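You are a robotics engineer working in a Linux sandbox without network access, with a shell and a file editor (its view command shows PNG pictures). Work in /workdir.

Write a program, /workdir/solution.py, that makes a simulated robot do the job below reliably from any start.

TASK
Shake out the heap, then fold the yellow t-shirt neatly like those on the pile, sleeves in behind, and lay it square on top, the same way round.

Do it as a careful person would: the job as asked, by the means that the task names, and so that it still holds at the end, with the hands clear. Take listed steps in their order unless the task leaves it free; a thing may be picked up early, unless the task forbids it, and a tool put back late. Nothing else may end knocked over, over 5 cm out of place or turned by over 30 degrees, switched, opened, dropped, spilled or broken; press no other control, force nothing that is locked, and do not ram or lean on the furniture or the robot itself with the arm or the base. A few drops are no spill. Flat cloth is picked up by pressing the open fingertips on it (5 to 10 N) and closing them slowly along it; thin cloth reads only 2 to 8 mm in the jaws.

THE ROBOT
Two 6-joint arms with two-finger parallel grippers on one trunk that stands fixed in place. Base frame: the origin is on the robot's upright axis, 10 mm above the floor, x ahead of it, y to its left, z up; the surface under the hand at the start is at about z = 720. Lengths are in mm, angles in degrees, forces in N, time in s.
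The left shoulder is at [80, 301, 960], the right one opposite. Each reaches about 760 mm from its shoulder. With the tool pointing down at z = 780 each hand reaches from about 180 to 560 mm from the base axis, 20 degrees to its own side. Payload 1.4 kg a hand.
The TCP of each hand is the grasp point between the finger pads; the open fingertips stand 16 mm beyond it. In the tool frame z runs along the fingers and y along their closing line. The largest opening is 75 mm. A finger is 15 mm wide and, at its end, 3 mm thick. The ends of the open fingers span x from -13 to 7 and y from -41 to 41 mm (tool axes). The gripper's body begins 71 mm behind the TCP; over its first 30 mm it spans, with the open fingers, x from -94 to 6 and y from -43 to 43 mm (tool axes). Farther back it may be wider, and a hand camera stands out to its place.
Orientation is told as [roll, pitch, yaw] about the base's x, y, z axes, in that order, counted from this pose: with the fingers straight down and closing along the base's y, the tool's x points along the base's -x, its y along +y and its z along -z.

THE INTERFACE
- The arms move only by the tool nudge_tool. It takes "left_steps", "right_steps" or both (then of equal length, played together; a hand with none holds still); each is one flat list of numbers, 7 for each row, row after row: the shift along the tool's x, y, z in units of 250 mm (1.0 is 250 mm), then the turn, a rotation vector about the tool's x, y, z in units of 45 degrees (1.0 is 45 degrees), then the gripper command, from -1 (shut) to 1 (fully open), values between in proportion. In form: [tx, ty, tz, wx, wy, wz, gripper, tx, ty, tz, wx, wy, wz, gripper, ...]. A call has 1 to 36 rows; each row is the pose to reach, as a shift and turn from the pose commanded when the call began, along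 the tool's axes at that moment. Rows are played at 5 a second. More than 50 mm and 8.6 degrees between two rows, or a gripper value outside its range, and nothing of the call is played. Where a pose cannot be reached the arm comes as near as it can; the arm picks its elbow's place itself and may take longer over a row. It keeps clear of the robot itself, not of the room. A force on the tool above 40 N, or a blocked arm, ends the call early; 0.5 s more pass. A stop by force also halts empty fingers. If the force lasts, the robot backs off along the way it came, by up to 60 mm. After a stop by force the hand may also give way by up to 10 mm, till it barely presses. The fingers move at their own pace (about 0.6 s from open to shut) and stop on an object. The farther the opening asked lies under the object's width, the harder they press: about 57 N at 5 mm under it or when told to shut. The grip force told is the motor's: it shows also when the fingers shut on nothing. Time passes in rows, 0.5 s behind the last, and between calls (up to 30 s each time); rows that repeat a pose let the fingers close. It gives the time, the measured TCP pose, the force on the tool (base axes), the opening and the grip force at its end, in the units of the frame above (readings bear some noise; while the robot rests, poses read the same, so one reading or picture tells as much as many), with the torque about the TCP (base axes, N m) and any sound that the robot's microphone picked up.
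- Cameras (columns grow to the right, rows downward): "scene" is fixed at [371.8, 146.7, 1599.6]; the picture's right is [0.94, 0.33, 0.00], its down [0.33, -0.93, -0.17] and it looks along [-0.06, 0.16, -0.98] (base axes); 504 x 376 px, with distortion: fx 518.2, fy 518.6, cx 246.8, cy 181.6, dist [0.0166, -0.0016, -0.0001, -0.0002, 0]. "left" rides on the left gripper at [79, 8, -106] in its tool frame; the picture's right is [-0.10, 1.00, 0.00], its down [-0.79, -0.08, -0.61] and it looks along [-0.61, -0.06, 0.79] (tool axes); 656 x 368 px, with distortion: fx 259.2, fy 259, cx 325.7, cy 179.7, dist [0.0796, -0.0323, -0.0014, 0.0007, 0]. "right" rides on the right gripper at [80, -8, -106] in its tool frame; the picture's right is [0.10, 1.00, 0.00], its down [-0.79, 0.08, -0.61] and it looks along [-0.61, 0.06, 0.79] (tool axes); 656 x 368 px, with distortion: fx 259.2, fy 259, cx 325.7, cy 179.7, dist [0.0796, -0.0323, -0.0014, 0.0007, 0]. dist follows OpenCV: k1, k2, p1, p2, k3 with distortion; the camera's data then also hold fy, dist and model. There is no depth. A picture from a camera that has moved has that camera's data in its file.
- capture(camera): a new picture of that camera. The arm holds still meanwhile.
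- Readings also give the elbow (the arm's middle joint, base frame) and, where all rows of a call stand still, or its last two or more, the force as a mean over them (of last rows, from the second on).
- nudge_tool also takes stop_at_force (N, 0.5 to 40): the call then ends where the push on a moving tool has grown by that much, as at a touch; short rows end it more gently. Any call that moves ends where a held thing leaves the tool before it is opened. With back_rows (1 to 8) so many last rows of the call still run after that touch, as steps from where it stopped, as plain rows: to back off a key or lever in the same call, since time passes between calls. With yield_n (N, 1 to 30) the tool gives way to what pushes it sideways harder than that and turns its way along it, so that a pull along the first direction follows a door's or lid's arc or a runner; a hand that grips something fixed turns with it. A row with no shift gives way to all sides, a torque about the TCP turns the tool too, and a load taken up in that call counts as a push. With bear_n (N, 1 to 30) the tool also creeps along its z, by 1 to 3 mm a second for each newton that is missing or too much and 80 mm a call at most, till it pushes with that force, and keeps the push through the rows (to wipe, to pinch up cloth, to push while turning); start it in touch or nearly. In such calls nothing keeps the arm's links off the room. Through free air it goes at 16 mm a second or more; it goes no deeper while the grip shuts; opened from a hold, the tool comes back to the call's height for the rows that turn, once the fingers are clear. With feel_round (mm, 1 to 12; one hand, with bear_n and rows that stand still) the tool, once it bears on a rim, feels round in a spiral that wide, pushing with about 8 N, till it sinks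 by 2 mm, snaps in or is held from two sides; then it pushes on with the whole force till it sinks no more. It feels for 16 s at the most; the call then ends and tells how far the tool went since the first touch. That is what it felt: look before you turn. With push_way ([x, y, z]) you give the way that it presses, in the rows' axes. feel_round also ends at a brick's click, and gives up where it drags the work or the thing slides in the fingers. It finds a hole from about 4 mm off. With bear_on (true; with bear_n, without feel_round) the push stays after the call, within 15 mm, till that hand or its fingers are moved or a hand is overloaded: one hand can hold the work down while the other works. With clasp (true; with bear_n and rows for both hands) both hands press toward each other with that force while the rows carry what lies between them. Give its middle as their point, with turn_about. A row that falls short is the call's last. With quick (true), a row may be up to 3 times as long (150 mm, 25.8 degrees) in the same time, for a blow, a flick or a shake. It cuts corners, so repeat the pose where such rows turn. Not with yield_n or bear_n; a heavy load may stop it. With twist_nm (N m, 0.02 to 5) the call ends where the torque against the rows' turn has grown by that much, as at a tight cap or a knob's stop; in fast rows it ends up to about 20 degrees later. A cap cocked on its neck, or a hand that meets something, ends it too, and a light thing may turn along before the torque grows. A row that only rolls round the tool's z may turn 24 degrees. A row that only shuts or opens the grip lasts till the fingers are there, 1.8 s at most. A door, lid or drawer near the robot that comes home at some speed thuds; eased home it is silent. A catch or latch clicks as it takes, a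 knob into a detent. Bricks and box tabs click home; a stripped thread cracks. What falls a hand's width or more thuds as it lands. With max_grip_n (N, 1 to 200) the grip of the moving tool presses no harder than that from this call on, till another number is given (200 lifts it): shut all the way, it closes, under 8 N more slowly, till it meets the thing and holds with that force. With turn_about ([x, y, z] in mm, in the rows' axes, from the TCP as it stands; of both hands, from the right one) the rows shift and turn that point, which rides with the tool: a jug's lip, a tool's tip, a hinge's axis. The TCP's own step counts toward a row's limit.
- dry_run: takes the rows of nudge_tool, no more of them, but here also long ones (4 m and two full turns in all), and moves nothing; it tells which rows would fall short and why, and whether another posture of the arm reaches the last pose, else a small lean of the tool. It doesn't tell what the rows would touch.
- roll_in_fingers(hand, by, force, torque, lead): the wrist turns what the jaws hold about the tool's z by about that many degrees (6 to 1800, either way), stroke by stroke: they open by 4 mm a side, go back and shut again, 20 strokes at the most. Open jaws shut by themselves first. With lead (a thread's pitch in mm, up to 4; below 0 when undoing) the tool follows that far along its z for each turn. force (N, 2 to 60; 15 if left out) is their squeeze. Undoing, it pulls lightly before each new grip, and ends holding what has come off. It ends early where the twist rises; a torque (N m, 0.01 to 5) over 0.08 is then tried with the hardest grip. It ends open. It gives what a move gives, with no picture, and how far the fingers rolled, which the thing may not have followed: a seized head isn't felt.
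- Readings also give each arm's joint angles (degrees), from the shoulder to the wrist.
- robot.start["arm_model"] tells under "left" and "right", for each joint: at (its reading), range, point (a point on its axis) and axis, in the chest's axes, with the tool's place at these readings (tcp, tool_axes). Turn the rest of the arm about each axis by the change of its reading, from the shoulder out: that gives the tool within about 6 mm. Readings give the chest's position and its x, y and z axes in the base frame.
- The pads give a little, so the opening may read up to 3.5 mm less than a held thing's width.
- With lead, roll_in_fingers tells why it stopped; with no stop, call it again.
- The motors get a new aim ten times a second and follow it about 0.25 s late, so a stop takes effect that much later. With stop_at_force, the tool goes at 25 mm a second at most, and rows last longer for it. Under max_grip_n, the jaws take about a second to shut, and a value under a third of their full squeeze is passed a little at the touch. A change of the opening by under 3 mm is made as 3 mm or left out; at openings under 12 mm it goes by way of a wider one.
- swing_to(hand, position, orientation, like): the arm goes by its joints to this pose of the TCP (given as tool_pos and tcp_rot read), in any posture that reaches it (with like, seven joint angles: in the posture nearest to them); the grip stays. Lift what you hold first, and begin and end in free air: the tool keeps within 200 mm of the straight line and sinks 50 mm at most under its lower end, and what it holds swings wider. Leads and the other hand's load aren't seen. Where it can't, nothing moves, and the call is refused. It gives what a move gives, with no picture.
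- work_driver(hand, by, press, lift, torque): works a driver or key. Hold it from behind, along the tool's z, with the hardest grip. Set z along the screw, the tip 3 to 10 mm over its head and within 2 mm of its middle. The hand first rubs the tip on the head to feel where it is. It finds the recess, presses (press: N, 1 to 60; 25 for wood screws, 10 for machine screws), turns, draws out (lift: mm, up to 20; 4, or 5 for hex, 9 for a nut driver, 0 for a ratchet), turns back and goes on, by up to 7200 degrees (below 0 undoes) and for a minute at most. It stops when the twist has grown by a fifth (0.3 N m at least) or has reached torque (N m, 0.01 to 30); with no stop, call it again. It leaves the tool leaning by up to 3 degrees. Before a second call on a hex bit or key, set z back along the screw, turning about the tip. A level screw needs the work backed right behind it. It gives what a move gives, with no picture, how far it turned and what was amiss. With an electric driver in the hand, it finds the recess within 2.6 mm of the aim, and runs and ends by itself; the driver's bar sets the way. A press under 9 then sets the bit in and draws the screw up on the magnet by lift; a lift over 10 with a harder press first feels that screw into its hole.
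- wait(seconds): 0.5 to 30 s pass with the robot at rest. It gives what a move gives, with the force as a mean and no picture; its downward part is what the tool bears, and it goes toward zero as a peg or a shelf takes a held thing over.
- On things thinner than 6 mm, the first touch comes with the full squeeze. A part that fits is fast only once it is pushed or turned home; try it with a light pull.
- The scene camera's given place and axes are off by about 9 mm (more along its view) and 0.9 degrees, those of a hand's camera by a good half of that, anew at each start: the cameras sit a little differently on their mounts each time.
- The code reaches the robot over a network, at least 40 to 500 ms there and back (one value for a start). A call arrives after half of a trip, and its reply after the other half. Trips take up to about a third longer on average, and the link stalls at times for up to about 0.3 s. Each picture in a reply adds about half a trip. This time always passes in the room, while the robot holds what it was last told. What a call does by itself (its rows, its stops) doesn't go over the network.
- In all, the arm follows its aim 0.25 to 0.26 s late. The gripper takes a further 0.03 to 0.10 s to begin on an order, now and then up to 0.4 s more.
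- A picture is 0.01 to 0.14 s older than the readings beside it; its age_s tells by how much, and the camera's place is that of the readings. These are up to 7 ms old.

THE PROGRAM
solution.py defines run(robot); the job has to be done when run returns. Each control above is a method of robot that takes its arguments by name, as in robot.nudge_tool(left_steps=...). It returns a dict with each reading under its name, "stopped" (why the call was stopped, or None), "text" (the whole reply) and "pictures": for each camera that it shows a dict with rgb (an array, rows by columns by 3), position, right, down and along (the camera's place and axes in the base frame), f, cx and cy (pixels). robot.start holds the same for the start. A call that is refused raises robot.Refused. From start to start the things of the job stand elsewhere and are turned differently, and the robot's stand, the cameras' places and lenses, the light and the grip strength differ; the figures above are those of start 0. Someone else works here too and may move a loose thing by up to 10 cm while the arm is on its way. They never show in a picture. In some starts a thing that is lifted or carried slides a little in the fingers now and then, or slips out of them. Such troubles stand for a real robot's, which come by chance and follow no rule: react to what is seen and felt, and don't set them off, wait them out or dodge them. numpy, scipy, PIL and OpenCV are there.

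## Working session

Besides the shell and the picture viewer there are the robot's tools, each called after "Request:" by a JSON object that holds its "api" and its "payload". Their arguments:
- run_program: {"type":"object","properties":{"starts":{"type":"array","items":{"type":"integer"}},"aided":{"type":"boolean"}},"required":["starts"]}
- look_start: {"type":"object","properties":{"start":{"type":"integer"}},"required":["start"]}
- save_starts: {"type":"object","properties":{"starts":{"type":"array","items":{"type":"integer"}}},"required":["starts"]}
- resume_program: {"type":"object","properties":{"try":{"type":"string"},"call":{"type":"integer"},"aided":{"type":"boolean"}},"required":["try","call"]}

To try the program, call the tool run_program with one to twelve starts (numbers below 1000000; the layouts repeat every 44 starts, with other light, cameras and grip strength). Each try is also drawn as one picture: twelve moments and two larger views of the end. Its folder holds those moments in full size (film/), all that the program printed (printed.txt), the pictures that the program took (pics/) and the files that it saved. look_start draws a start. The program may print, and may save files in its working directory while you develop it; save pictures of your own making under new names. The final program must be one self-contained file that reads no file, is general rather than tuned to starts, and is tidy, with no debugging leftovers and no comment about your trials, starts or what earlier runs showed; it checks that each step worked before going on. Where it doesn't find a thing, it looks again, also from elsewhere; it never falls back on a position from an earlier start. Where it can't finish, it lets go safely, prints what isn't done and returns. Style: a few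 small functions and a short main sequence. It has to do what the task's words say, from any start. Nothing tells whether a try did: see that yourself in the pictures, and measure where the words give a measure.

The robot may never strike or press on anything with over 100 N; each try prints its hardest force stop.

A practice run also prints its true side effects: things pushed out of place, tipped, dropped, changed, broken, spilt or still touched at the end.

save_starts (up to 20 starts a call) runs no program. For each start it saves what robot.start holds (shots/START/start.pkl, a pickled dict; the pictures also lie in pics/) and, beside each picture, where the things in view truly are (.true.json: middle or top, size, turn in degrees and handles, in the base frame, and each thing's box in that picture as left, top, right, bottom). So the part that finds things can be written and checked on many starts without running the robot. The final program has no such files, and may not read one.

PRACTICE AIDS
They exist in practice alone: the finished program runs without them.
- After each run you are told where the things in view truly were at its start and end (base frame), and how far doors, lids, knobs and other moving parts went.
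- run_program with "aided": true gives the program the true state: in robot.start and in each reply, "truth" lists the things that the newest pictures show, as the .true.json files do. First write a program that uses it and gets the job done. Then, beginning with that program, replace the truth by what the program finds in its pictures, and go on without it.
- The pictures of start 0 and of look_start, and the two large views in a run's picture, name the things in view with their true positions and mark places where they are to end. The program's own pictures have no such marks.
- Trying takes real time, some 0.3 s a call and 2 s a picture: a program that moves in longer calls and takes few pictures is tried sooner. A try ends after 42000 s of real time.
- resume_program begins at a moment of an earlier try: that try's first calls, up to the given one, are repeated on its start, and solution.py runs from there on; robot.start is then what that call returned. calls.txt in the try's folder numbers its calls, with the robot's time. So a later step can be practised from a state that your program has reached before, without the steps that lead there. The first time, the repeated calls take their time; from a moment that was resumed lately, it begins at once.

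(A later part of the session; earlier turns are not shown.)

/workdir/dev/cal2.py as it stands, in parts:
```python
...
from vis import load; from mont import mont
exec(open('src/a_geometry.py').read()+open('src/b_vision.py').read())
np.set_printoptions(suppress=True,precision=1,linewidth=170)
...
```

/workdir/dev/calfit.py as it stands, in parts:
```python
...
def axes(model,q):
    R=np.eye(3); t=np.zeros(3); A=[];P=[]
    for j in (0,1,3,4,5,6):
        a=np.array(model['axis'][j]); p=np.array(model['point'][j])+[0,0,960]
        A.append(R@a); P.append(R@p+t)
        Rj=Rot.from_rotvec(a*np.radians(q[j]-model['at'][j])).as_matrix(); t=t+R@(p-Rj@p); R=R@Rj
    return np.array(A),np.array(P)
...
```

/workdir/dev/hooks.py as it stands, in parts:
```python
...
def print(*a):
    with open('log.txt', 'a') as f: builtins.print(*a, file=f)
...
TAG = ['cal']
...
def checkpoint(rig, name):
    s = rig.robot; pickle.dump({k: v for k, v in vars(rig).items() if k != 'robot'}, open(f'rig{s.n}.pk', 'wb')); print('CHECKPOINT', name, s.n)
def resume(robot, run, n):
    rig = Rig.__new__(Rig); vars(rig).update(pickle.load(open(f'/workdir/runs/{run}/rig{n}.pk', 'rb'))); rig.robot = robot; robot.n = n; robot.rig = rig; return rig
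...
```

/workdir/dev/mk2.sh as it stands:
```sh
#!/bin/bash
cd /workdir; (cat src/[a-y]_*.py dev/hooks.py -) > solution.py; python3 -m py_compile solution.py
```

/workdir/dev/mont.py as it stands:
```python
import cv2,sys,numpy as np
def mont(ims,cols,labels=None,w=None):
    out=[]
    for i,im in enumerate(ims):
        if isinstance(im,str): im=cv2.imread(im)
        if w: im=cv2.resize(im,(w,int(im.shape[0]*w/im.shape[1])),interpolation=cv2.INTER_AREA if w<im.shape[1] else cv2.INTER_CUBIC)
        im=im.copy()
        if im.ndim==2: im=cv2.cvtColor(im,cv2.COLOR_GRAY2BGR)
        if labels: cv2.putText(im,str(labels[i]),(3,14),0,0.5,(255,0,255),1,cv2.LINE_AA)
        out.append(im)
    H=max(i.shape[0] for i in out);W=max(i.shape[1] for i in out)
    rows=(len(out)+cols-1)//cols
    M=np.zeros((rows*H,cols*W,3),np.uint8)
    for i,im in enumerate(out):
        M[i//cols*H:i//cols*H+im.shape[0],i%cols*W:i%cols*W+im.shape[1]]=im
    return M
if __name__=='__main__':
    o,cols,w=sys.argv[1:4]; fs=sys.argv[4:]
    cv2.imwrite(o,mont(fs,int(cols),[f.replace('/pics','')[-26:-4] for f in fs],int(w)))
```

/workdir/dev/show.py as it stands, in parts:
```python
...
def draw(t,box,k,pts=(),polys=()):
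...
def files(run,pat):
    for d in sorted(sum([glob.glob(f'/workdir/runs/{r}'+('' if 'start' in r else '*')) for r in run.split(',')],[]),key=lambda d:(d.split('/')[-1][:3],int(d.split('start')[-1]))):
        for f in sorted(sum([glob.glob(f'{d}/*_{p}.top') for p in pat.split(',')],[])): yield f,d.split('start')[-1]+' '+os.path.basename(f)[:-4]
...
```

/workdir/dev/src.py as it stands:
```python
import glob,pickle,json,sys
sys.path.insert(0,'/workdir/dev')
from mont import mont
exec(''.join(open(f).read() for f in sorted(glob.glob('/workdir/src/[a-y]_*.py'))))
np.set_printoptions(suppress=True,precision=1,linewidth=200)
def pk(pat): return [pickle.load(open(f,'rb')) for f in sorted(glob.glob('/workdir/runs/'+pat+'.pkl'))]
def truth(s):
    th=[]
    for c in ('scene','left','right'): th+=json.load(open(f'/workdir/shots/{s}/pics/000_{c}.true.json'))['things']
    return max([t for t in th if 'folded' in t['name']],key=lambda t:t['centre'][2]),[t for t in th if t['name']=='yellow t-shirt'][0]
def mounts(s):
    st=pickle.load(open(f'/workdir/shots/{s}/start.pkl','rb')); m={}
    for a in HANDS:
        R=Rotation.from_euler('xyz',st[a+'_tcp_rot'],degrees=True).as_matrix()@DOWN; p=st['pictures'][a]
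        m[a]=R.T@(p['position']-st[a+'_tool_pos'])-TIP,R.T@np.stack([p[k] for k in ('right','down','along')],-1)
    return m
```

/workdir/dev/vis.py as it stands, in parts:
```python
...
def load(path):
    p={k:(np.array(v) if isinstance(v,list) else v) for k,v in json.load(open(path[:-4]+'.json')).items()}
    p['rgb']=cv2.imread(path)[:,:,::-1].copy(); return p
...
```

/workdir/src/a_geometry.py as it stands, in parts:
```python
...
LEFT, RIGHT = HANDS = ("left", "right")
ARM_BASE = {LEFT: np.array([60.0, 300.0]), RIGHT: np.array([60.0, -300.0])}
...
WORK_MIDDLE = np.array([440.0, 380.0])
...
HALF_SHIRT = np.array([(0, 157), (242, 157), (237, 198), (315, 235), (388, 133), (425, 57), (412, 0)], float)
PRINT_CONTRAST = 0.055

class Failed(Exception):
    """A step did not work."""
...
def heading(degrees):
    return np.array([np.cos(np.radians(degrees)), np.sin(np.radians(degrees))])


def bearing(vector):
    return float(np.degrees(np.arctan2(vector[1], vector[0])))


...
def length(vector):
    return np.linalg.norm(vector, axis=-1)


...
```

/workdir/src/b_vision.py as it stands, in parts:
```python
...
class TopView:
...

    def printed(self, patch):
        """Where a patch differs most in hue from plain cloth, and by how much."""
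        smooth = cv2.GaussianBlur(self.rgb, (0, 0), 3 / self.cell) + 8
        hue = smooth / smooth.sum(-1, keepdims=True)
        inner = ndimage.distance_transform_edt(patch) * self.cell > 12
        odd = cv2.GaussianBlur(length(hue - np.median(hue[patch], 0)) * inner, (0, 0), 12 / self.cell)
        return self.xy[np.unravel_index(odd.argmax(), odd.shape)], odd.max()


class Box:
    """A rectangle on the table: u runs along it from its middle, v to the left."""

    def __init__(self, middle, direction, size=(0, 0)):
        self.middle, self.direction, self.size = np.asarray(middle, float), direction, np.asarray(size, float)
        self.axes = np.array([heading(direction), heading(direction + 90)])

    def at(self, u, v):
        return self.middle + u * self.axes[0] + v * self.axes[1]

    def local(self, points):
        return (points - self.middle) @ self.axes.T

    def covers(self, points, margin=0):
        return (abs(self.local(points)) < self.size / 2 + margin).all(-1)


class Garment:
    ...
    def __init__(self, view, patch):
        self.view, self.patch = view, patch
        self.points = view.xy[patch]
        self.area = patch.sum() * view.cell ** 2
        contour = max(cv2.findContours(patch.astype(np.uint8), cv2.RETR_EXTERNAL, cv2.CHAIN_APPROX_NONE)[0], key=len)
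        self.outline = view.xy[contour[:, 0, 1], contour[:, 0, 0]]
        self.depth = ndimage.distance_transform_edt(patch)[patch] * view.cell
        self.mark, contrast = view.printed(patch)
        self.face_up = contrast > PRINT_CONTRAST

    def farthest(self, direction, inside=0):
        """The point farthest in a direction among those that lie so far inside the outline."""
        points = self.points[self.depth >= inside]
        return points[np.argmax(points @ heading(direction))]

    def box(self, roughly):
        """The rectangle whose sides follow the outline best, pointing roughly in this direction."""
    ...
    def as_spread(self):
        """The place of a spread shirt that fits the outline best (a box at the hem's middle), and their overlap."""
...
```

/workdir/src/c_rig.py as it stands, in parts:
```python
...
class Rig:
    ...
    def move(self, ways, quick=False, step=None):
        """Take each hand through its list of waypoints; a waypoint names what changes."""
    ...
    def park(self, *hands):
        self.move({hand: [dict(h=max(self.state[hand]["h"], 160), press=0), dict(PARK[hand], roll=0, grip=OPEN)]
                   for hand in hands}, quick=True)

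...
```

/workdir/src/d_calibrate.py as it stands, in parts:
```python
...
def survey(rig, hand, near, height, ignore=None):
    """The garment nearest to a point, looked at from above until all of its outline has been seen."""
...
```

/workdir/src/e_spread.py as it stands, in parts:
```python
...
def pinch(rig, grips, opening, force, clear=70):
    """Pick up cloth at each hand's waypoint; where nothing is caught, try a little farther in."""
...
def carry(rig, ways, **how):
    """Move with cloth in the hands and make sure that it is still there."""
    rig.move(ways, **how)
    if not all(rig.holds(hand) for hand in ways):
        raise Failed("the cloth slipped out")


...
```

View /workdir/view/a.png

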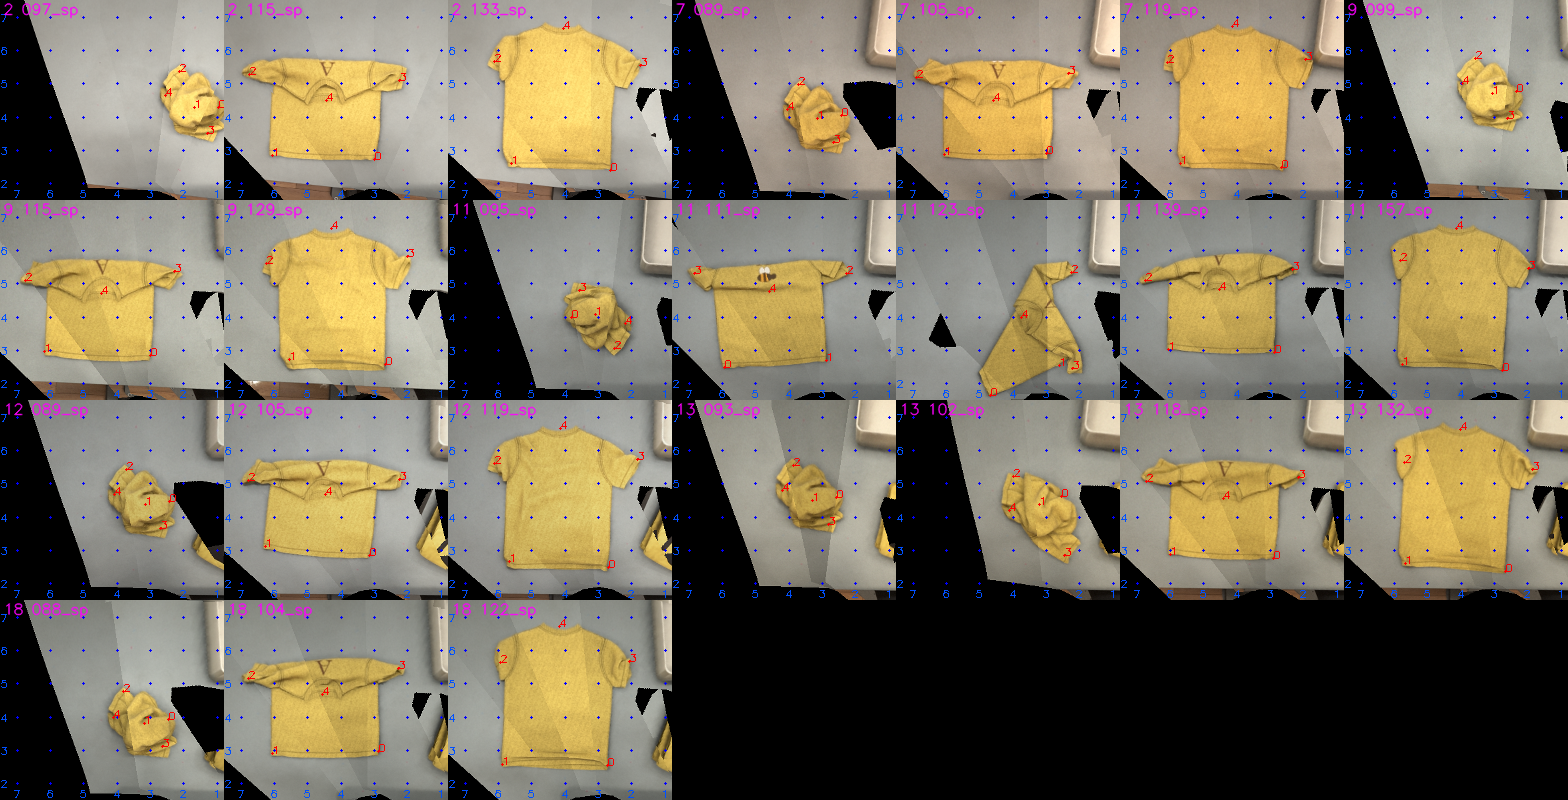

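```bash
cd /workdir; cat > /tmp/s.py <<'E'
import sys; sys.path.insert(0,'/workdir/dev')
from show import *
ims=[];lab=[]
for s in (0,1,3,8,16):
    for f,l in list(files(f'035_start{s}','sp'))[:7]:
        ims.append(draw(pickle.load(open(f,'rb')),[150,750,80,750],3)); lab.append(l)
cv2.imwrite('/workdir/view/a.png',mont(ims,7,lab))
E
python3 /tmp/s.py; for s in 0 1 3 8 16; do echo == $s; grep -E 'survey sp|^spread|opened|afresh' runs/035_start$s/log.txt | head -15 | sed 's/ (\[\[.*//' | tr '\n' ';' | sed 's/;\[/\n[/g'; echo; done; grep -h -m2 'no way' runs/035_start0/log.txt
```

```text
== 0
[92] survey sp area 28844 print 0.020;spread [356.2 292.8] -397 0.179;opened False 58 76
[108] survey sp area 105256 print 0.016;spread [274.8 424.6] 6 0.689;opened True 279 95
[122] survey sp area 131164 print 0.075;spread [250.9 425.3] -1 0.912;opened True 262 92
[132] survey sp area 64964 print 0.015;starting afresh: right hand out of reach, approached as far as the arm can
[146] survey sp area 64932 print 0.016;spread [176.  379.6] -32 0.427;opened False 256 89;starting afresh: the cloth was not caught;
== 1
[93] survey sp area 29304 print 0.058;spread [509.  305.4] -575 0.183;opened False 71 72
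[109] survey sp area 106596 print 0.062;spread [258.7 434.5] 3 0.692;opened True 276 93
[121] survey sp area 62000 print 0.051
[137] survey sp area 91660 print 0.048;spread [227.6 486.8] -1 0.627;opened True 288 90
[150] survey sp area 90504 print 0.040;spread [240.5 388.9] 5 0.558;opened True 287 94
[164] survey sp area 134724 print 0.056;spread [250.2 428.7] -3 0.909;
== 3
[98] survey sp area 29628 print 0.029;spread [373.5 100.9] -284 0.199;opened False 64 83
[116] survey sp area 102708 print 0.025;spread [253.1 416.9] 6 0.692;opened True 274 97;starting afresh: right hand out of reach, approached as far as the arm can
[134] survey sp area 138396 print 0.080;spread [258.2 422.4] -4 0.943;opened True 270 90
[144] survey sp area 71552 print 0.018;starting afresh: left hand out of reach, approached as far as the arm can
[158] survey sp area 71436 print 0.020;spread [229.  382.8] -1 0.491;opened False 252 90;
== 8
[94] survey sp area 28776 print 0.011;spread [392.  276.7] -233 0.03;opened False 61 73
[110] survey sp area 100244 print 0.069;spread [218.2 377.6] 9 0.672;opened True 275 98
[120] survey sp area 56908 print 0.010
[136] survey sp area 91860 print 0.017;spread [234.2 440.7] 0 0.619;opened True 282 84;starting afresh: right hand out of reach, approached as far as the arm can
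[159] survey sp area 102352 print 0.007;spread [246.2 362.6] 4 0.704;opened False 389 61
[176] survey sp area 86772 print 0.008;
== 16
[99] survey sp area 28824 print 0.017;spread [192.  701.6] -35 0.011;opened False 87 83
[115] survey sp area 106144 print 0.024;spread [216.1 456.4] -1 0.721;opened True 282 88;starting afresh: right hand out of reach, approached as far as the arm can
[133] survey sp area 129848 print 0.023;spread [249.  428.4] -1 0.876;opened True 274 89;starting afresh: right hand out of reach, approached as far as the arm can
[153] survey sp area 126404 print 0.016;spread [245.2 413.5] -2 0.883;opened True 256 91;starting afresh: right hand out of reach, approached as far as the arm can;
it found no way there; nothing moved
it found no way there; nothing moved
```

View /workdir/view/a.png

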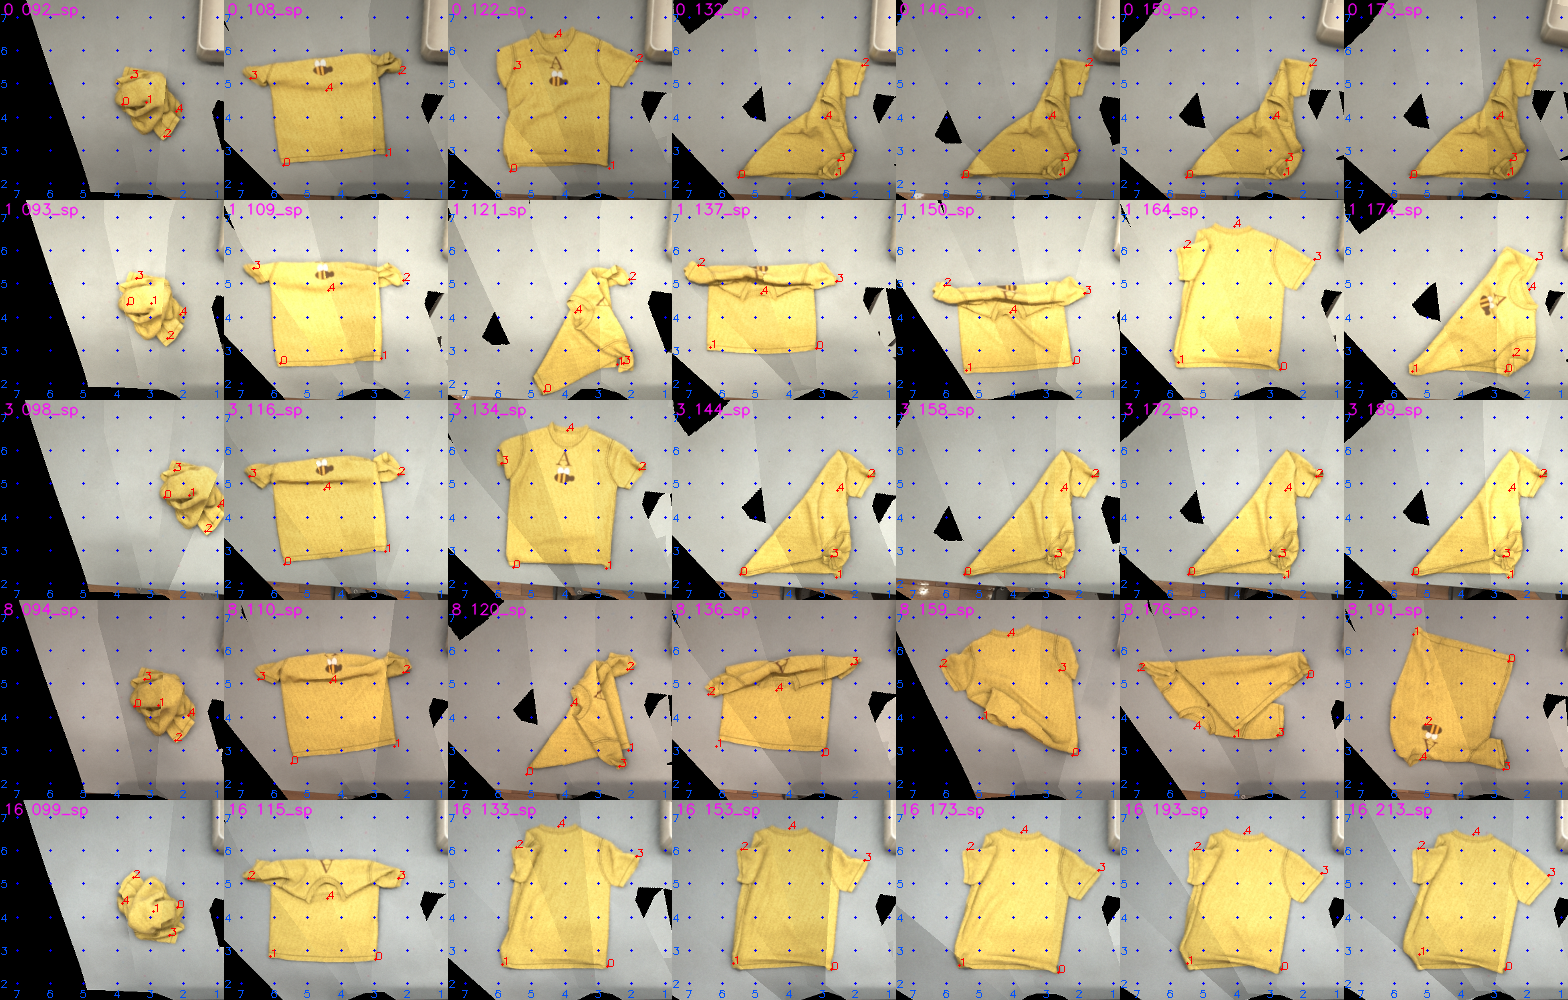

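```bash
cd /workdir; for s in 0 3 8 16; do echo == $s; grep -m1 '^fit' runs/035_start$s/log.txt; grep -B1 -m2 -E '^\[.*(out of reach|force)' runs/035_start$s/log.txt | cut -c1-330; done; grep -h -i 'force' runs/035_start0/log.txt | cut -c1-200; for s in 7 9; do grep -E '^fit|TABLE' runs/035_start$s/log.txt; done;  grep -B22 TABLE runs/035_start7/log.txt | cut -c1-100;  grep -B22 TABLE runs/035_start9/log.txt | cut -c1-100
```

```text
== 0
fit 0.86 [ 0.  -0.2  0.3  0.1 -0.5 -2.3 10.4  4.2 -0.4  0.5 -0.8  0.   2.  -0.5 -6.8] [  0.   -0.3  -0.5  -3.8   0.5  -2.8 -10.4  -4.2   0.4  -0.2  -0.2   0.    4.9   2.1  -9. ] [326.2 -65.5 758.6]
[132] survey sp area 64964 print 0.015 ([[219, 552], [229, 259], [554, 180], [269, 251], [397, 291]], 0.44, 44)
[133 t=167 w=576] L [551 185  85] l20 e[-1  3 37] g27.7 R [236 232  80] l32 e[  2 -18  30] g28.0  right hand out of reach, approached as far as the arm can: row 8 (row 8: the arm would meet the other arm; short by 12.0 mm and 1.0 degrees)
--
[160 t=207 w=624] L [547 181  40] l2 e[-3 -1 -6] g27.7 
[161 t=209 w=627] L [551 180  18] l2 e[ 1 -2  7] g27.7 stopped in row 5 (left hand): the force on the tool passed its limit at 40 N (the readings are from after the stop); the commanded pose is now the measured one
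== 3
fit 0.72 [ 0.   0.5  0.2 -2.3 -3.2 -4.6 -0.2  3.2 -2.   0.3 -0.6  0.1  5.3  1.  -6.5] [ -0.    0.3   0.3  -0.6  -1.4  -0.9   0.2  -3.2   2.    0.1  -0.4  -0.    4.7   4.1 -11.6] [ 350.9 -206.   760.5]
[120 t=139 w=481] L [270 560  17] l28 e[2 0 2] g2.6 R [266 284  15] l32 e[-2  2  0] g2.9 
[121 t=140 w=493] L [247 560  74] l28 e[-1 -1 -1] g34.9 R [248 281  33] l29 e[  0  -1 -42] g34.7  right hand out of reach, approached as far as the arm can: row 4 (row 4: the arm would meet the robot's body; short by 40.0 mm and 2.0 degrees)
--
[144] survey sp area 71552 print 0.018 ([[229, 546], [220, 259], [522, 162], [281, 272], [481, 255]], 0.49, 40)
[145 t=172 w=577] L [520 166  95] l19 e[-7 10 46] g28.4 R [232 225  92] l33 e[  0 -30  41] g27.7  left hand out of reach, approached as far as the arm can: row 8 (row 8: the arm would meet the other arm; short by 13.0 mm and 1.0 degrees) right hand out of reach, approached as far as the arm can: row 8 (row 8: the arm would meet 
== 8
fit 0.67 [ 0.1  0.1  0.  -0.4 -2.6  5.8 17.   7.4 -1.5  0.4  0.1 -0.1 13.1 -0.4  2.9] [  0.   -0.7  -0.3  -6.1   0.4   2.7 -17.   -7.4   1.5  -0.2   0.2  -0.1   4.2   1.7  -7.8] [ 299.2 -125.8  757.9]
[139 t=164 w=707] L [262 555 494] l75 e[ 2 -2 -6] g2.9 R [258 269 494] l78 e[-2 -1 -6] g2.5 
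[140 t=166 w=721] L [362 550  57] l35 e[ 95 -17  43] g2.9 R [367 278  60] l41 e[96  0 40] g2.5  right hand out of reach, approached as far as the arm can: row 8 (row 8: the arm is stretched; short by 12.0 mm and 1.0 degrees)
--
opened True 282 71
[221 t=293 w=1173] L [230 306 165] l-1 e[ 25  -6 121] g27.6  left hand out of reach, approached as far as the arm can: row 6 (row 6: the arm would meet the robot's body; short by 25.0 mm and 8.0 degrees)
== 16
fit 1.08 [-0.  -0.1 -0.4 -0.3 -0.1 -1.1 -6.2  2.5 -1.9 -0.3  0.   0.   5.2 -1.3 -8.1] [-0.   0.4  0.1  1.8 -0.3 -1.1  6.2 -2.5  1.9 -0.1 -0.1  0.1 -0.2 -3.8 -7.9] [ 387.  -114.1  766.3]
[119 t=172 w=463] L [270 570  18] l28 e[2 0 3] g2.9 R [269 284  18] l31 e[1 2 3] g2.9 
[120 t=174 w=475] L [250 570  35] l28 e[  2   0 -39] g34.9 R [251 279  25] l29 e[  3  -2 -50] g35.6  right hand out of reach, approached as far as the arm can: row 3 (row 3: the arm would meet the robot's body; short by 3.0 mm and 0.0 degrees)
--
[137 t=205 w=577] L [269 559  17] l28 e[ 1 -2  2] g3.6 R [269 286  18] l31 e[1 4 3] g3.2 
[138 t=207 w=589] L [249 563  35] l28 e[  1   2 -39] g34.6 R [250 280  28] l29 e[  3  -2 -48] g34.9  right hand out of reach, approached as far as the arm can: row 3 (row 3: the arm would meet the robot's body; short by 3.0 mm and 0.0 degrees)
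[161 t=209 w=627] L [551 180  18] l2 e[ 1 -2  7] g27.7 stopped in row 5 (left hand): the force on the tool passed its limit at 40 N (the readings are from after the stop); the commanded pose is now th
starting afresh: stopped in row 5 (left hand): the force on the tool passed its limit at 40 N (the readings are from after the stop); the commanded pose is now the measured one
fit 0.83 [  0.    0.2   0.    2.3  -3.   -4.3   0.2   5.2  -2.6  -0.1  -0.1   0.1   4.    0.4 -10.4] [-0.  -0.1  0.8  2.   0.3 -0.1 -0.2 -5.2  2.6 -0.2 -0.4  0.   3.2 -2.8 -1.1] [268.4 -65.6 778.4]
TABLE 737.7245424257529 true 739.0 pile h 40.663704268459014
fit 1.74 [ 0.1  0.  -1.   7.1 -0.9  1.8 11.8  6.2 -2.8  0.2 -0.2  0.1 12.2 -6.7 -6.8] [  0.    0.   -0.2   0.4   1.4  -1.8 -11.8  -6.2   2.8  -0.3  -0.6   0.    3.4  -0.7  -3.4] [353.6 -73.4 772.3]
TABLE 737.8532400352292 true 731.0 pile h 34.40410672658652
[60 t=68 w=54] R [348 -14 348] l-18 e[ 2 -5  1] g75.1 
[61] survey cal area 38472 print 0.081 ([[406, 242], [397, 314], [499, 371], [324, 266], [423, 405]]
[62 t=70 w=56] R [ 288 -479  240] l10 e[-2  1 -1] g75.1 
[63 t=72 w=57] L [454 406 345] l-18 e[-1  2 -2] g75.1 
[65 t=74 w=59] L [466 279 348] l-18 e[-2  3  1] g75.1 
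[66] survey cal area 29652 print 0.011 ([[406, 242], [397, 314], [499, 371], [324, 266], [423, 405]]
[67 t=77 w=61] L [437 554  46] l0 e[7 4 3] g35.1 
[68 t=78 w=62] L [436 554  33] l0 e[6 4 5] g35.1 
[69 t=79 w=62] L [435 552  25] l0 e[5 2 4] g35.1 
[70 t=80 w=63] L [434 553  19] l1 e[4 3 5] g35.1 
[71 t=82 w=64] L [432 550  10] l0 e[2 0 2] g35.1 
[72 t=82 w=64] L [433 551   9] l1 e[3 1 8] g35.1 
[73 t=84 w=65] L [432 552   8] l1 e[ 1  2 15] g35.1 
[74 t=85 w=66] L [430 550 172] l2 e[0 0 1] g35.1 
[75 t=86 w=67] L [231 640 221] l10 e[ 1  0 -1] g74.5 
[76 t=89 w=68] R [248 208  31] l15 e[-2 -2 -8] g35.1 
[77 t=90 w=69] R [248 210  21] l14 e[-2  0 -3] g35.1 
[78 t=91 w=70] R [248 211  20] l14 e[-2  1  3] g35.1 
[79 t=92 w=70] R [248 211  19] l14 e[-2  1  9] g35.1 
[80 t=93 w=71] R [247 211  19] l14 e[-4  1 16] g35.1 
[81 t=95 w=72] R [256 217 166] l22 e[ 5  6 -8] g35.1 
[84 t=99 w=75] R [ 289 -481  242] l11 e[-1 -1  0] g75.1 
TABLE 737.7245424257529 true 739.0 pile h 40.663704268459014
[67] survey cal area 38944 print 0.077 ([[478, 234], [472, 306], [576, 358], [397, 261], [502, 396]]
[68 t=70 w=58] R [ 290 -483  239] l10 e[ 0 -3 -3] g75.0 
[69 t=72 w=59] L [459 400 346] l-18 e[ 4 -4 -1] g75.0 
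[71 t=74 w=61] L [471 274 345] l-18 e[ 3 -3 -1] g75.0 
[73 t=76 w=62] L [440 150 345] l-18 e[-1 -1 -1] g75.0 
[74] survey cal area 29436 print 0.015 ([[478, 234], [472, 306], [576, 358], [397, 261], [502, 396]]
[75 t=79 w=64] L [431 552  39] l0 e[1 2 2] g35.0 
[76 t=80 w=65] L [432 553  28] l1 e[2 3 6] g35.0 
[77 t=81 w=65] L [431 552  20] l0 e[2 2 5] g35.0 
[78 t=82 w=66] L [431 552  13] l0 e[1 2 5] g35.0 
[79 t=82 w=67] L [431 552   9] l0 e[1 2 8] g35.0 
[80 t=83 w=67] L [431 553   8] l0 e[ 1  3 14] g35.0 
[81 t=84 w=68] L [431 552 167] l-0 e[ 1  2 -3] g35.0 
[82 t=86 w=69] L [227 646 225] l11 e[-3  6  4] g74.8 
[83 t=89 w=71] R [259 215  36] l17 e[-1 -5 -4] g35.0 
[84 t=90 w=71] R [262 219  31] l18 e[ 2 -2  6] g35.0 
[85 t=90 w=72] R [261 217  21] l18 e[ 1 -3  3] g35.0 
[86 t=91 w=72] R [262 218  15] l18 e[ 2 -2  4] g35.0 
[87 t=92 w=73] R [260 220  16] l18 e[ 0  0 12] g35.0 
[88 t=93 w=73] R [261 219  15] l18 e[ 1 -1 18] g35.0 
[89 t=94 w=74] R [267 224 188] l28 e[ 7  4 14] g35.0 
[92 t=99 w=77] R [ 296 -474  238] l10 e[ 6  6 -4] g75.0 
TABLE 737.8532400352292 true 731.0 pile h 34.40410672658652
```

```bash
cd /workdir; cat > /tmp/p.py <<'E'
exec(open('/workdir/dev/src.py').read())
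from show import *
def printed(rgb,patch,cell=2.):
    red,green,blue=cv2.split(cv2.GaussianBlur(rgb,(0,0),1.5/cell)+8)
    tint=green/red
    plain=np.median(tint[patch&(red<max(250,np.percentile(red[patch],5)+1))])
    near=ndimage.binary_closing(patch,iterations=8)
    redder=cv2.GaussianBlur((np.clip(1-tint/plain-0.05,0,1)*near).astype('f'),(0,0),10/cell)
    return redder
R=[]
for f in sorted(glob.glob('runs/035*/*.top')):
    t=pickle.load(open(f,'rb')); o=printed(t['rgb'].astype('f'),t['patch']); i,j=np.unravel_index(o.argmax(),o.shape)
    R.append((o.max(),f,t['low']+2*np.array([i,j]),t))
R.sort(key=lambda r:-r[0])
print(np.array([r[0]*1000 for r in R]).round().astype(int))
ims=[draw(t,[p[0]-60,p[0]+60,p[1]-60,p[1]+60],1.5) for v,f,p,t in R[:60]]
cv2.imwrite('view/a.png',mont(ims,15,[f'{v*1000:.0f} s'+f.split('start')[1].split('/')[0] for v,f,p,t in R[:60]]))
E
python3 /tmp/p.py
```

```text
[107 103 103 102 102 102 102 101  99  96  92  91  68  63  62  60  55  48  46  28  25  24  21  18  18  18  17  17  13  13  13  13  12  12  12  11  10   9   8   7   7   7   6   6   6   5   5   5   4
   4   4   4   4   3   3   3   2   2   2   2   2   2   2   2   2   2   2   2   2   1   1   1   1   1   1   1   1   1   1   1   1   1   1   1   1   1   1   1   0   0   0   0   0   0   0   0   0   0
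   0   0   0   0   0   0   0   0   0   0   0   0   0   0   0]
```

View /workdir/view/a.png

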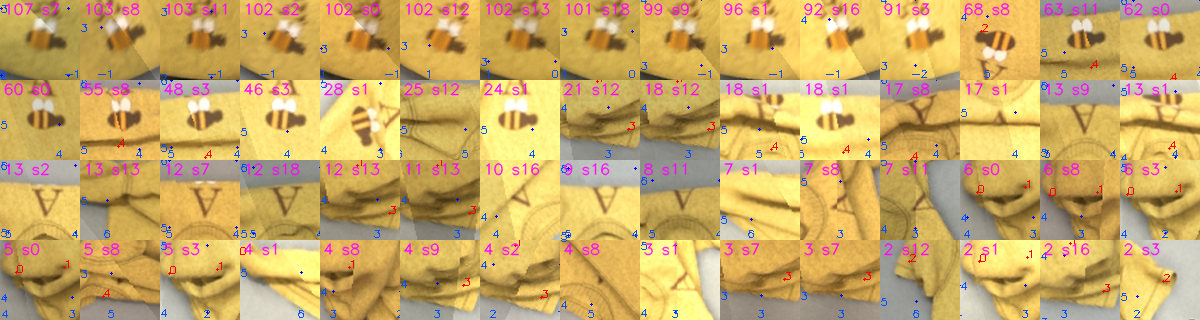

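```bash
cd /workdir; python3 - <<'E'
s=open('/tmp/p.py').read()
a=s.index('def printed'); b=s.index('R=[]')
s=s[:a]+'''def printed(rgb,patch,cell=2.):
    red,green,blue=cv2.split(cv2.GaussianBlur(rgb,(0,0),1/cell)+8)
    redder=np.clip(0.93-green/red/np.median((green/red)[patch]),0,1)
    paler=np.clip(blue/green-np.median((blue/green)[patch])-0.12,0,1)
    near=ndimage.binary_closing(patch,iterations=8)
    return cv2.GaussianBlur((np.sqrt(redder*paler)*near).astype('f'),(0,0),12/cell)
'''+s[b:]
open('/tmp/p.py','w').write(s.replace('R[:60]','R[:45]'))
E
python3 /tmp/p.py
```

```text
[9 8 7 7 6 6 5 4 2 1 1 1 0 0 0 0 0 0 0 0 0 0 0 0 0 0 0 0 0 0 0 0 0 0 0 0 0 0 0 0 0 0 0 0 0 0 0 0 0 0 0 0 0 0 0 0 0 0 0 0 0 0 0 0 0 0 0 0 0 0 0 0 0 0 0 0 0 0 0 0 0 0 0 0 0 0 0 0 0 0 0 0 0 0 0 0 0 0 0
 0 0 0 0 0 0 0 0 0 0 0 0 0 0]
```

View /workdir/view/a.png

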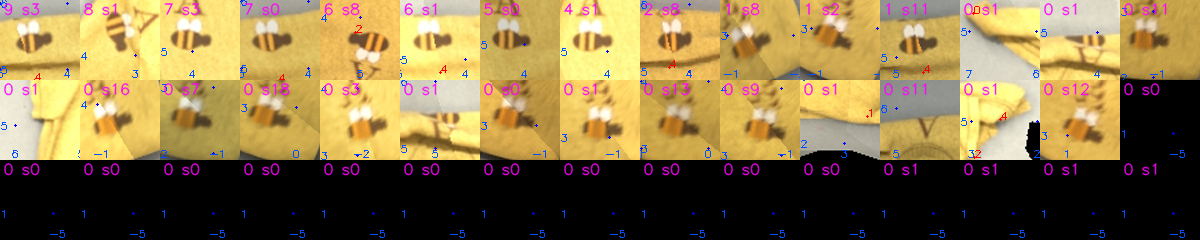

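```bash
cd /workdir; python3 - <<'E'
s=open('/tmp/p.py').read()
a=s.index('def printed'); b=s.index('R=[]')
s=s[:a]+'''def printed(rgb,patch,cell=2.):
    red,green,blue=cv2.split(cv2.GaussianBlur(rgb,(0,0),1/cell)+8)
    darker=green<0.7*ndimage.median_filter(np.where(patch,green,np.median(green[patch]))[::4,::4],9).repeat(4,0).repeat(4,1)
    paler=blue/green>np.median((blue/green)[patch])+0.25
    near=ndimage.binary_erosion(ndimage.binary_closing(patch,iterations=10),iterations=2)
    a,b=[cv2.GaussianBlur((m&near).astype('f'),(0,0),12/cell) for m in (darker,paler)]
    return np.minimum(a,b)
'''+s[b:]
open('/tmp/p.py','w').write(s)
E
python3 /tmp/p.py
```

```text
[300 297 292 291 288 284 279 278 270 268 247 242 238 238 237 234 227 225 223 223 222 198 190 171 163 162 156 155 151 123 115 113 109 103  94  87  83  79  74  70  64  61  58  57  57  55  54  53  52
  51  51  51  47  45  43  43  39  39  39  38  35  35  35  35  21  21  16  16  15  14  13  13  13  13  11   9   9   9   9   9   9   9   9   8   7   5   4   4   4   4   3   1   0   0   0   0   0   0
   0   0   0   0   0   0   0   0   0   0   0   0   0   0   0]
```

View /workdir/view/a.png

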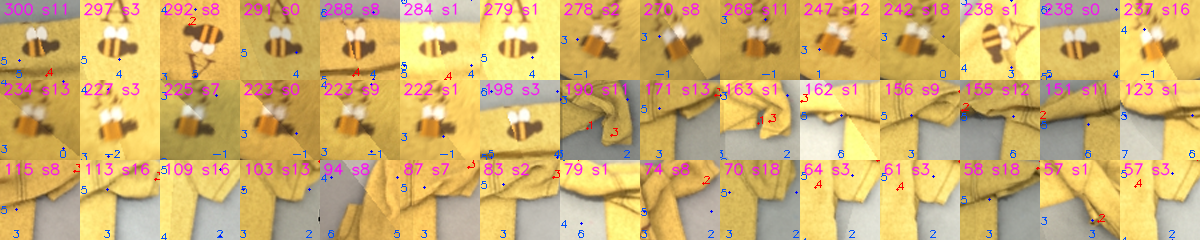

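```bash
cd /workdir; sed -i 's|    darker=.*|    darker=green/red<0.9*np.median((green/red)[patch])|; s/R\[:45\]/R[:30]/g' /tmp/p.py; python3 /tmp/p.py
```

```text
[344 341 339 339 339 338 337 336 335 334 334 325 316 316 315 315 303 298 282 268 255 202 123  89  77  71  55  51  46  21  14   5   4   4   4   3   3   2   1   1   0   0   0   0   0   0   0   0   0
   0   0   0   0   0   0   0   0   0   0   0   0   0   0   0   0   0   0   0   0   0   0   0   0   0   0   0   0   0   0   0   0   0   0   0   0   0   0   0   0   0   0   0   0   0   0   0   0   0
   0   0   0   0   0   0   0   0   0   0   0   0   0   0   0]
```

View /workdir/view/a.png

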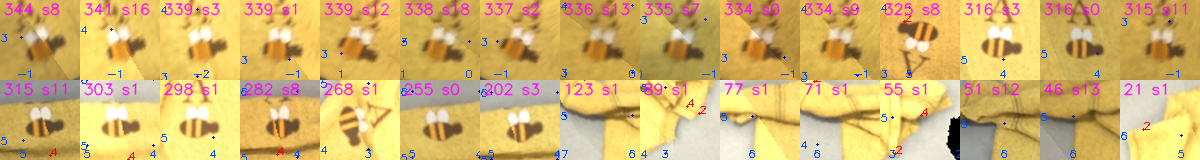

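```bash
cd /workdir; python3 - <<'E'
s=open('src/b_vision.py').read()
a=s.index('    def printed'); b=s.index('class Box')
s=s[:a]+'''    def printed(self, patch):
        """Where a patch has the most of both browner and paler marks than plain cloth, and their share there."""
        red, green, blue = cv2.split(cv2.GaussianBlur(self.rgb, (0, 0), 1 / self.cell) + 8)
        browner = green / red < 0.9 * np.median((green / red)[patch])
        paler = blue / green > 0.25 + np.median((blue / green)[patch])
        inner = ndimage.binary_erosion(ndimage.binary_closing(patch, iterations=10), iterations=2)
        share = np.minimum(*[cv2.GaussianBlur(np.float32(marks & inner), (0, 0), 12 / self.cell) for marks in (browner, paler)])
        return self.xy[np.unravel_index(share.argmax(), share.shape)], share.max()


'''+s[b:]
s=s.replace('''self.mark, contrast = view.printed(patch)
        self.face_up = contrast > PRINT_CONTRAST''','''self.mark, share = view.printed(patch)
        self.face_up = share > PRINT_SHARE''')
s=s.replace('''    def farthest(self, direction, inside=0):
        """The point farthest in a direction among those that lie so far inside the outline."""
        points = self.points[self.depth >= inside]
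''','''    def farthest(self, direction, inside=0, among=True):
        """The point farthest in a direction among those that lie so far inside the outline."""
        points = self.points[(self.depth >= inside) & among]
        if not len(points):
            raise Failed("there is no cloth where it should be")
''')
open('src/b_vision.py','w').write(s)
for f in ('a_geometry','d_calibrate'):
    s=open(f'src/{f}.py').read().replace('PRINT_CONTRAST = 0.055','PRINT_SHARE = 0.165').replace('PRINT_CONTRAST','PRINT_SHARE'); open(f'src/{f}.py','w').write(s)
E
cat > src/f_fold.py <<'E'

# ---------------------------------------------------------------- folding

def turn_in(rig, place, start, line, high):
    """Take the cloth at a point and lay it over a fold line that runs along the shirt."""
    u, v = place.local(start)
    side = np.sign(v)
    inward, radius = -side * place.axes[1], abs(v) - line
    pinch(rig, {LEFT: dict(at=start, inward=bearing(inward), yaw=place.direction, lean=0)}, 30, 4)
    carry(rig, {LEFT: [dict(at=start + inward * radius * (1 - heading(t)[0]), h=8 + t / 15 + high * radius * heading(t)[1],
                            roll=side * min(55, t / 2)) for t in range(30, 181, 30)]}, step=30)
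    end = rig.state[LEFT]["at"]
    rig.move({LEFT: [dict(at=end + 3 * inward, h=20, grip=16, rows=3), dict(at=end + 35 * inward, h=36, rows=2), dict(h=100)]})


def fold_sides(rig, place, pile):
    """Fold both sides and their sleeves onto the back, leaving a strip as wide as the pile."""
    line = pile.size[1] / 2
    for side in (-1, 1):
        outward = place.direction + 90 * side
        for first, last, high in ((50, 60, 0.8), (270, 390, 0.6)):
            shirt = survey(rig, LEFT, place.at(210, 0), 6, pile)
            along = place.local(shirt.points)[:, 0]
            start = shirt.farthest(outward, 17, (along > first) & (along < last))
            print('turn in', place.local(start))  # DEV
            turn_in(rig, place, start, line, high)
    return survey(rig, LEFT, place.at(210, 0), 8, pile)
E
grep -h -E '^spread' runs/035_start{2,7,9,11,12,13,18}/log.txt | grep ' 0\.9'
dev/mk2.sh <<'E'
def main(robot):
    rig = resume(robot, '035_start7', 119); pile = Box(*rig.pb); TAG[0]='sd'
    place, _ = survey(rig, LEFT, WORK_MIDDLE, 4, pile).as_spread()
    strip = fold_sides(rig, place, pile)
    b = strip.box(0); print(b.middle, b.direction, b.size)
    checkpoint(rig, 'strip')
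E
```

```text
spread [249.6 424.6] -2 0.939
spread [247.5 416.3] -2 0.942
spread [242.7 427. ] 0 0.944
spread [250.3 431.8] -2 0.943
spread [245.7 424.8] -1 0.949
spread [248.3 428.8] -4 0.929
spread [249.6 431.6] -2 0.936
```

Request:
{"api": "resume_program", "payload": {"try": "035_start7", "call": 119, "aided": true}}

```text
start 7: the program ran to its end; ended at 223 s after 37 calls; force stops 0; side effects: gift tee is still touched; picture: runs/036_start7/film.png
truly, at the start (base frame, mm): yellow t-shirt middle [401.0, 321.0, 771.0], its own corners (two of the hem, then the upper outer ends) [[406.0, 242.0, 741.0], [397.0, 314.0, 741.0], [499.0, 371.0, 741.0], [324.0, 266.0, 741.0]], the middle of its top edge [423.0, 405.0, 745.0], 20% lying open; folded yellow t-shirt middle [319.0, -70.0, 771.0], turned -103.0 degrees; folded yellow t-shirt middle [329.0, -70.0, 750.0], turned -105.0 degrees
truly, at the end (base frame, mm): yellow t-shirt middle [468.0, 435.0, 747.0], its own corners (two of the hem, then the upper outer ends) [[260.0, 402.0, 754.0], [261.0, 569.0, 741.0], [563.0, 610.0, 741.0], [519.0, 401.0, 752.0]], the middle of its top edge [665.0, 406.0, 742.0], 73% lying open
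CRASH
```

```bash
cd /workdir; d=$(ls -d runs/* | tail -1); grep -v ' l-1[78] ' $d/log.txt | cut -c1-150; python3 dev/show.py . sd 6 2 200 720 150 670
```

```text
[129] survey sd area 143684 print 0.000 ([[250, 266], [261, 569], [563, 610], [573, 194], [672, 413]], 0.94, 31)
[139] survey sd area 142904 print 0.000 ([[250, 266], [261, 569], [563, 610], [573, 194], [672, 413]], 0.94, 31)
turn in [  51.7 -142.2]
[140 t=188 w=18] L [301 271  49] l1 e[ 7 -1  4] g29.9 
[141 t=196 w=64] L [292 273   8] l-1 e[-2  1 -2] g5.5 
[142 t=199 w=82] L [298 377  22] l1 e[1 0 2] g3.2 
[143 t=202 w=92] L [300 412  99] l11 e[ 1  0 -3] g15.9 
[153] survey sd area 125416 print 0.000 ([[260, 402], [261, 569], [563, 610], [524, 207], [665, 406]], 0.83, 34)
turn in [ 271.8 -198.4]
[154 t=216 w=102] L [515 212  51] l1 e[3 4 7] g29.6 
[155 t=219 w=118] L [510 210   7] l-1 e[-2  2 -3] g1.7 
[156 t=223 w=141] L [521 426  28] l56 e[2 1 2] g1.4 
Traceback (most recent call last):
  File "solution.py", line 739, in run
    try: main(Spy(robot))
         ~~~~^^^^^^^^^^^^
  File "solution.py", line 751, in main
    strip = fold_sides(rig, place, pile)
  File "solution.py", line 689, in fold_sides
    turn_in(rig, place, start, line, high)
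    ~~~~~~~^^^^^^^^^^^^^^^^^^^^^^^^^^^^^^^
  File "solution.py", line 676, in turn_in
    rig.move({LEFT: [dict(at=end + 3 * inward, h=20, grip=16, rows=3), dict(at=end + 35 * inward, h=36, rows=2), dict(h=100)]})
    ~~~~~~~~^^^^^^^^^^^^^^^^^^^^^^^^^^^^^^^^^^^^^^^^^^^^^^^^^^^^^^^^^^^^^^^^^^^^^^^^^^^^^^^^^^^^^^^^^^^^^^^^^^^^^^^^^^^^^^^^^^^
  File "solution.py", line 318, in move
    for hand, poses in self.rows_to(goals, points[0].get("step", step), 24 if quick else 8, least).items():
                       ~~~~~~~~~~~~^^^^^^^^^^^^^^^^^^^^^^^^^^^^^^^^^^^^^^^^^^^^^^^^^^^^^^^^^^^^^^^
  File "solution.py", line 302, in rows_to
    rows = {hand: self.way_to(hand, goal, count) for hand, goal in goals.items()}
                  ~~~~~~~~~~~^^^^^^^^^^^^^^^^^^^
  File "solution.py", line 294, in way_to
    raise Failed(f"{np.round(goal['at'])} is out of the {hand} hand's reach")
<run_path>.Failed: [521. 460.] is out of the left hand's reach
```

View /workdir/view/a.png

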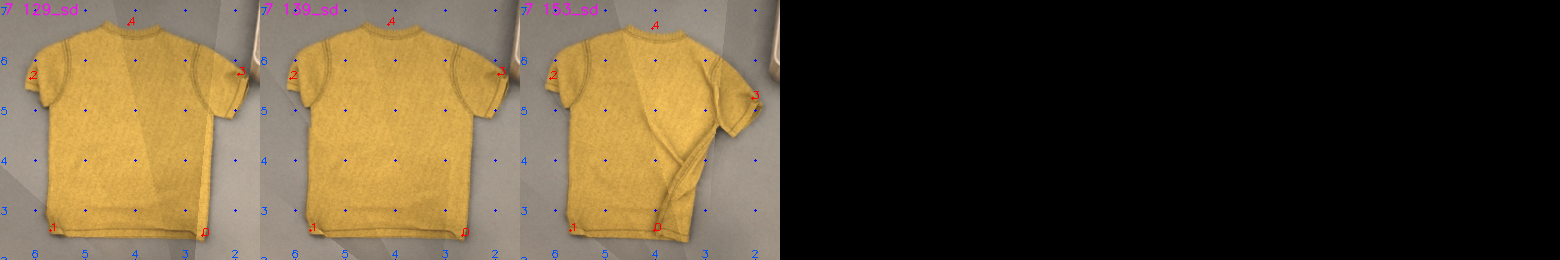

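```bash
cd /workdir; cat > src/f_fold.py <<'E'

# ---------------------------------------------------------------- folding

def turn_in(rig, place, start, line, high, forward):
    """Take the cloth at a point and lay it over a fold line that runs along the shirt."""
    u, v = place.local(start)
    side, radius = np.sign(v), abs(v) - line
    inward, end = -side * place.axes[1], place.at(u + forward, 2 * side * line - v)
    roll = next((r for r in range(55, 0, -5) if length(end + inward * (35 + 182 * heading(r)[1]) - ARM_BASE[LEFT]) < 560), 0)
    print('roll', roll)  # DEV
    pinch(rig, {LEFT: dict(at=start, inward=bearing(inward), yaw=place.direction, lean=0)}, 30, 4)
    carry(rig, {LEFT: [dict(at=start + (end - start) * (1 - heading(t)[0]) / 2, h=8 + t / 15 + high * radius * heading(t)[1],
                            roll=side * min(roll, t / 2)) for t in range(30, 181, 30)]}, step=30)
    rig.move({LEFT: [dict(at=end + 3 * inward, h=20, grip=16, rows=3), dict(at=end + 35 * inward, h=36, rows=2), dict(h=100)]})


def fold_sides(rig, place, pile):
    """Fold both sides and their sleeves onto the back, leaving a strip as wide as the pile."""
    line = pile.size[1] / 2
    for side in (-1, 1):
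        outward = place.direction + 90 * side
        for first, last, high, forward in ((50, 60, 0.8, 0), (240, 390, 0.6, 35)):
            shirt = survey(rig, LEFT, place.at(210, 0), 6, pile)
            along = place.local(shirt.points)[:, 0]
            start = shirt.farthest(outward, 17, (along > first) & (along < last))
            print('turn in', place.local(start))  # DEV
            turn_in(rig, place, start, line, high, forward)
    return survey(rig, LEFT, place.at(210, 0), 8, pile)
E
python3 dev/fake.py <<'E'
rig.park(LEFT,RIGHT); P=Box((247,416),-2)
for u,v in ((272,-198),(285,180)): turn_in(rig,P,P.at(u,v),90,.6,35)
E
dev/mk2.sh <<'E'
def main(robot):
    rig = resume(robot, '035_start7', 119); pile = Box(*rig.pb); TAG[0]='sd'
    strip = fold_sides(rig, Box((247.5,416.3),-2), pile)
    b = strip.box(0); print(b.middle, b.direction, b.size)
    checkpoint(rig, 'strip')
E
cat > dev/l2.sh <<'E'
#!/bin/bash
cd /workdir; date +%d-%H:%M; d=$(ls -d runs/* | tail -1); grep -v ' l-1[6789] ' $d/log.txt | cut -c1-170 | tail -${N:-40}; [ -n "$1" ] && python3 dev/show.py . "$@"
E
chmod +x dev/l2.sh
```

```text
rows 6 gap 193@0 camh 328 camx 999 l [227. 635. 967.] lean -0..10 r [ 284. -480.  987.] lean -0..10
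roll 30
rows 7 gap 493@5 camh 167 camx 316 l [509. 209. 791.] lean -0..10
rows 13 gap 496@0 camh 111 camx 425 l [509. 209. 756.] lean -2..-0
rows 12 gap 511@0 camh 96 camx 432 l [547. 432. 765.] lean -0..19
rows 7 gap 658@0 camh 96 camx 437 l [547. 467. 846.] lean 19..27
roll 55
rows 4 gap 658@0 camh 139 camx 437 l [530. 586. 792.] lean 18..27
rows 13 gap 675@0 camh 78 camx 999 l [531. 586. 757.] lean 14..18
rows 13 gap 552@12 camh 81 camx 464 l [562. 392. 760.] lean -0..14
rows 7 gap 519@6 camh 81 camx 468 l [560. 357. 840.] lean 7..11
```

```bash
cd /workdir; ls runs | tail -3; tail -6 solution.py
```

```text
035_start8
035_start9
036_start7
    return g
def main(robot):
    rig = resume(robot, '035_start7', 119); pile = Box(*rig.pb); TAG[0]='sd'
    strip = fold_sides(rig, Box((247.5,416.3),-2), pile)
    b = strip.box(0); print(b.middle, b.direction, b.size)
    checkpoint(rig, 'strip')
```

Request:
{"api": "resume_program", "payload": {"try": "035_start7", "call": 119, "aided": true}}

```text
start 7: the program ran to its end; ended at 247 s after 49 calls; force stops 0; side effects: none; picture: runs/037_start7/film.png
truly, at the start (base frame, mm): yellow t-shirt middle [401.0, 321.0, 771.0], its own corners (two of the hem, then the upper outer ends) [[406.0, 242.0, 741.0], [397.0, 314.0, 741.0], [499.0, 371.0, 741.0], [324.0, 266.0, 741.0]], the middle of its top edge [423.0, 405.0, 745.0], 20% lying open; folded yellow t-shirt middle [319.0, -70.0, 771.0], turned -103.0 degrees; folded yellow t-shirt middle [329.0, -70.0, 750.0], turned -105.0 degrees
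truly, at the end (base frame, mm): yellow t-shirt middle [472.0, 417.0, 749.0], its own corners (two of the hem, then the upper outer ends) [[267.0, 407.0, 763.0], [258.0, 449.0, 759.0], [555.0, 406.0, 771.0], [564.0, 424.0, 751.0]], the middle of its top edge [666.0, 415.0, 742.0], 49% lying open
```

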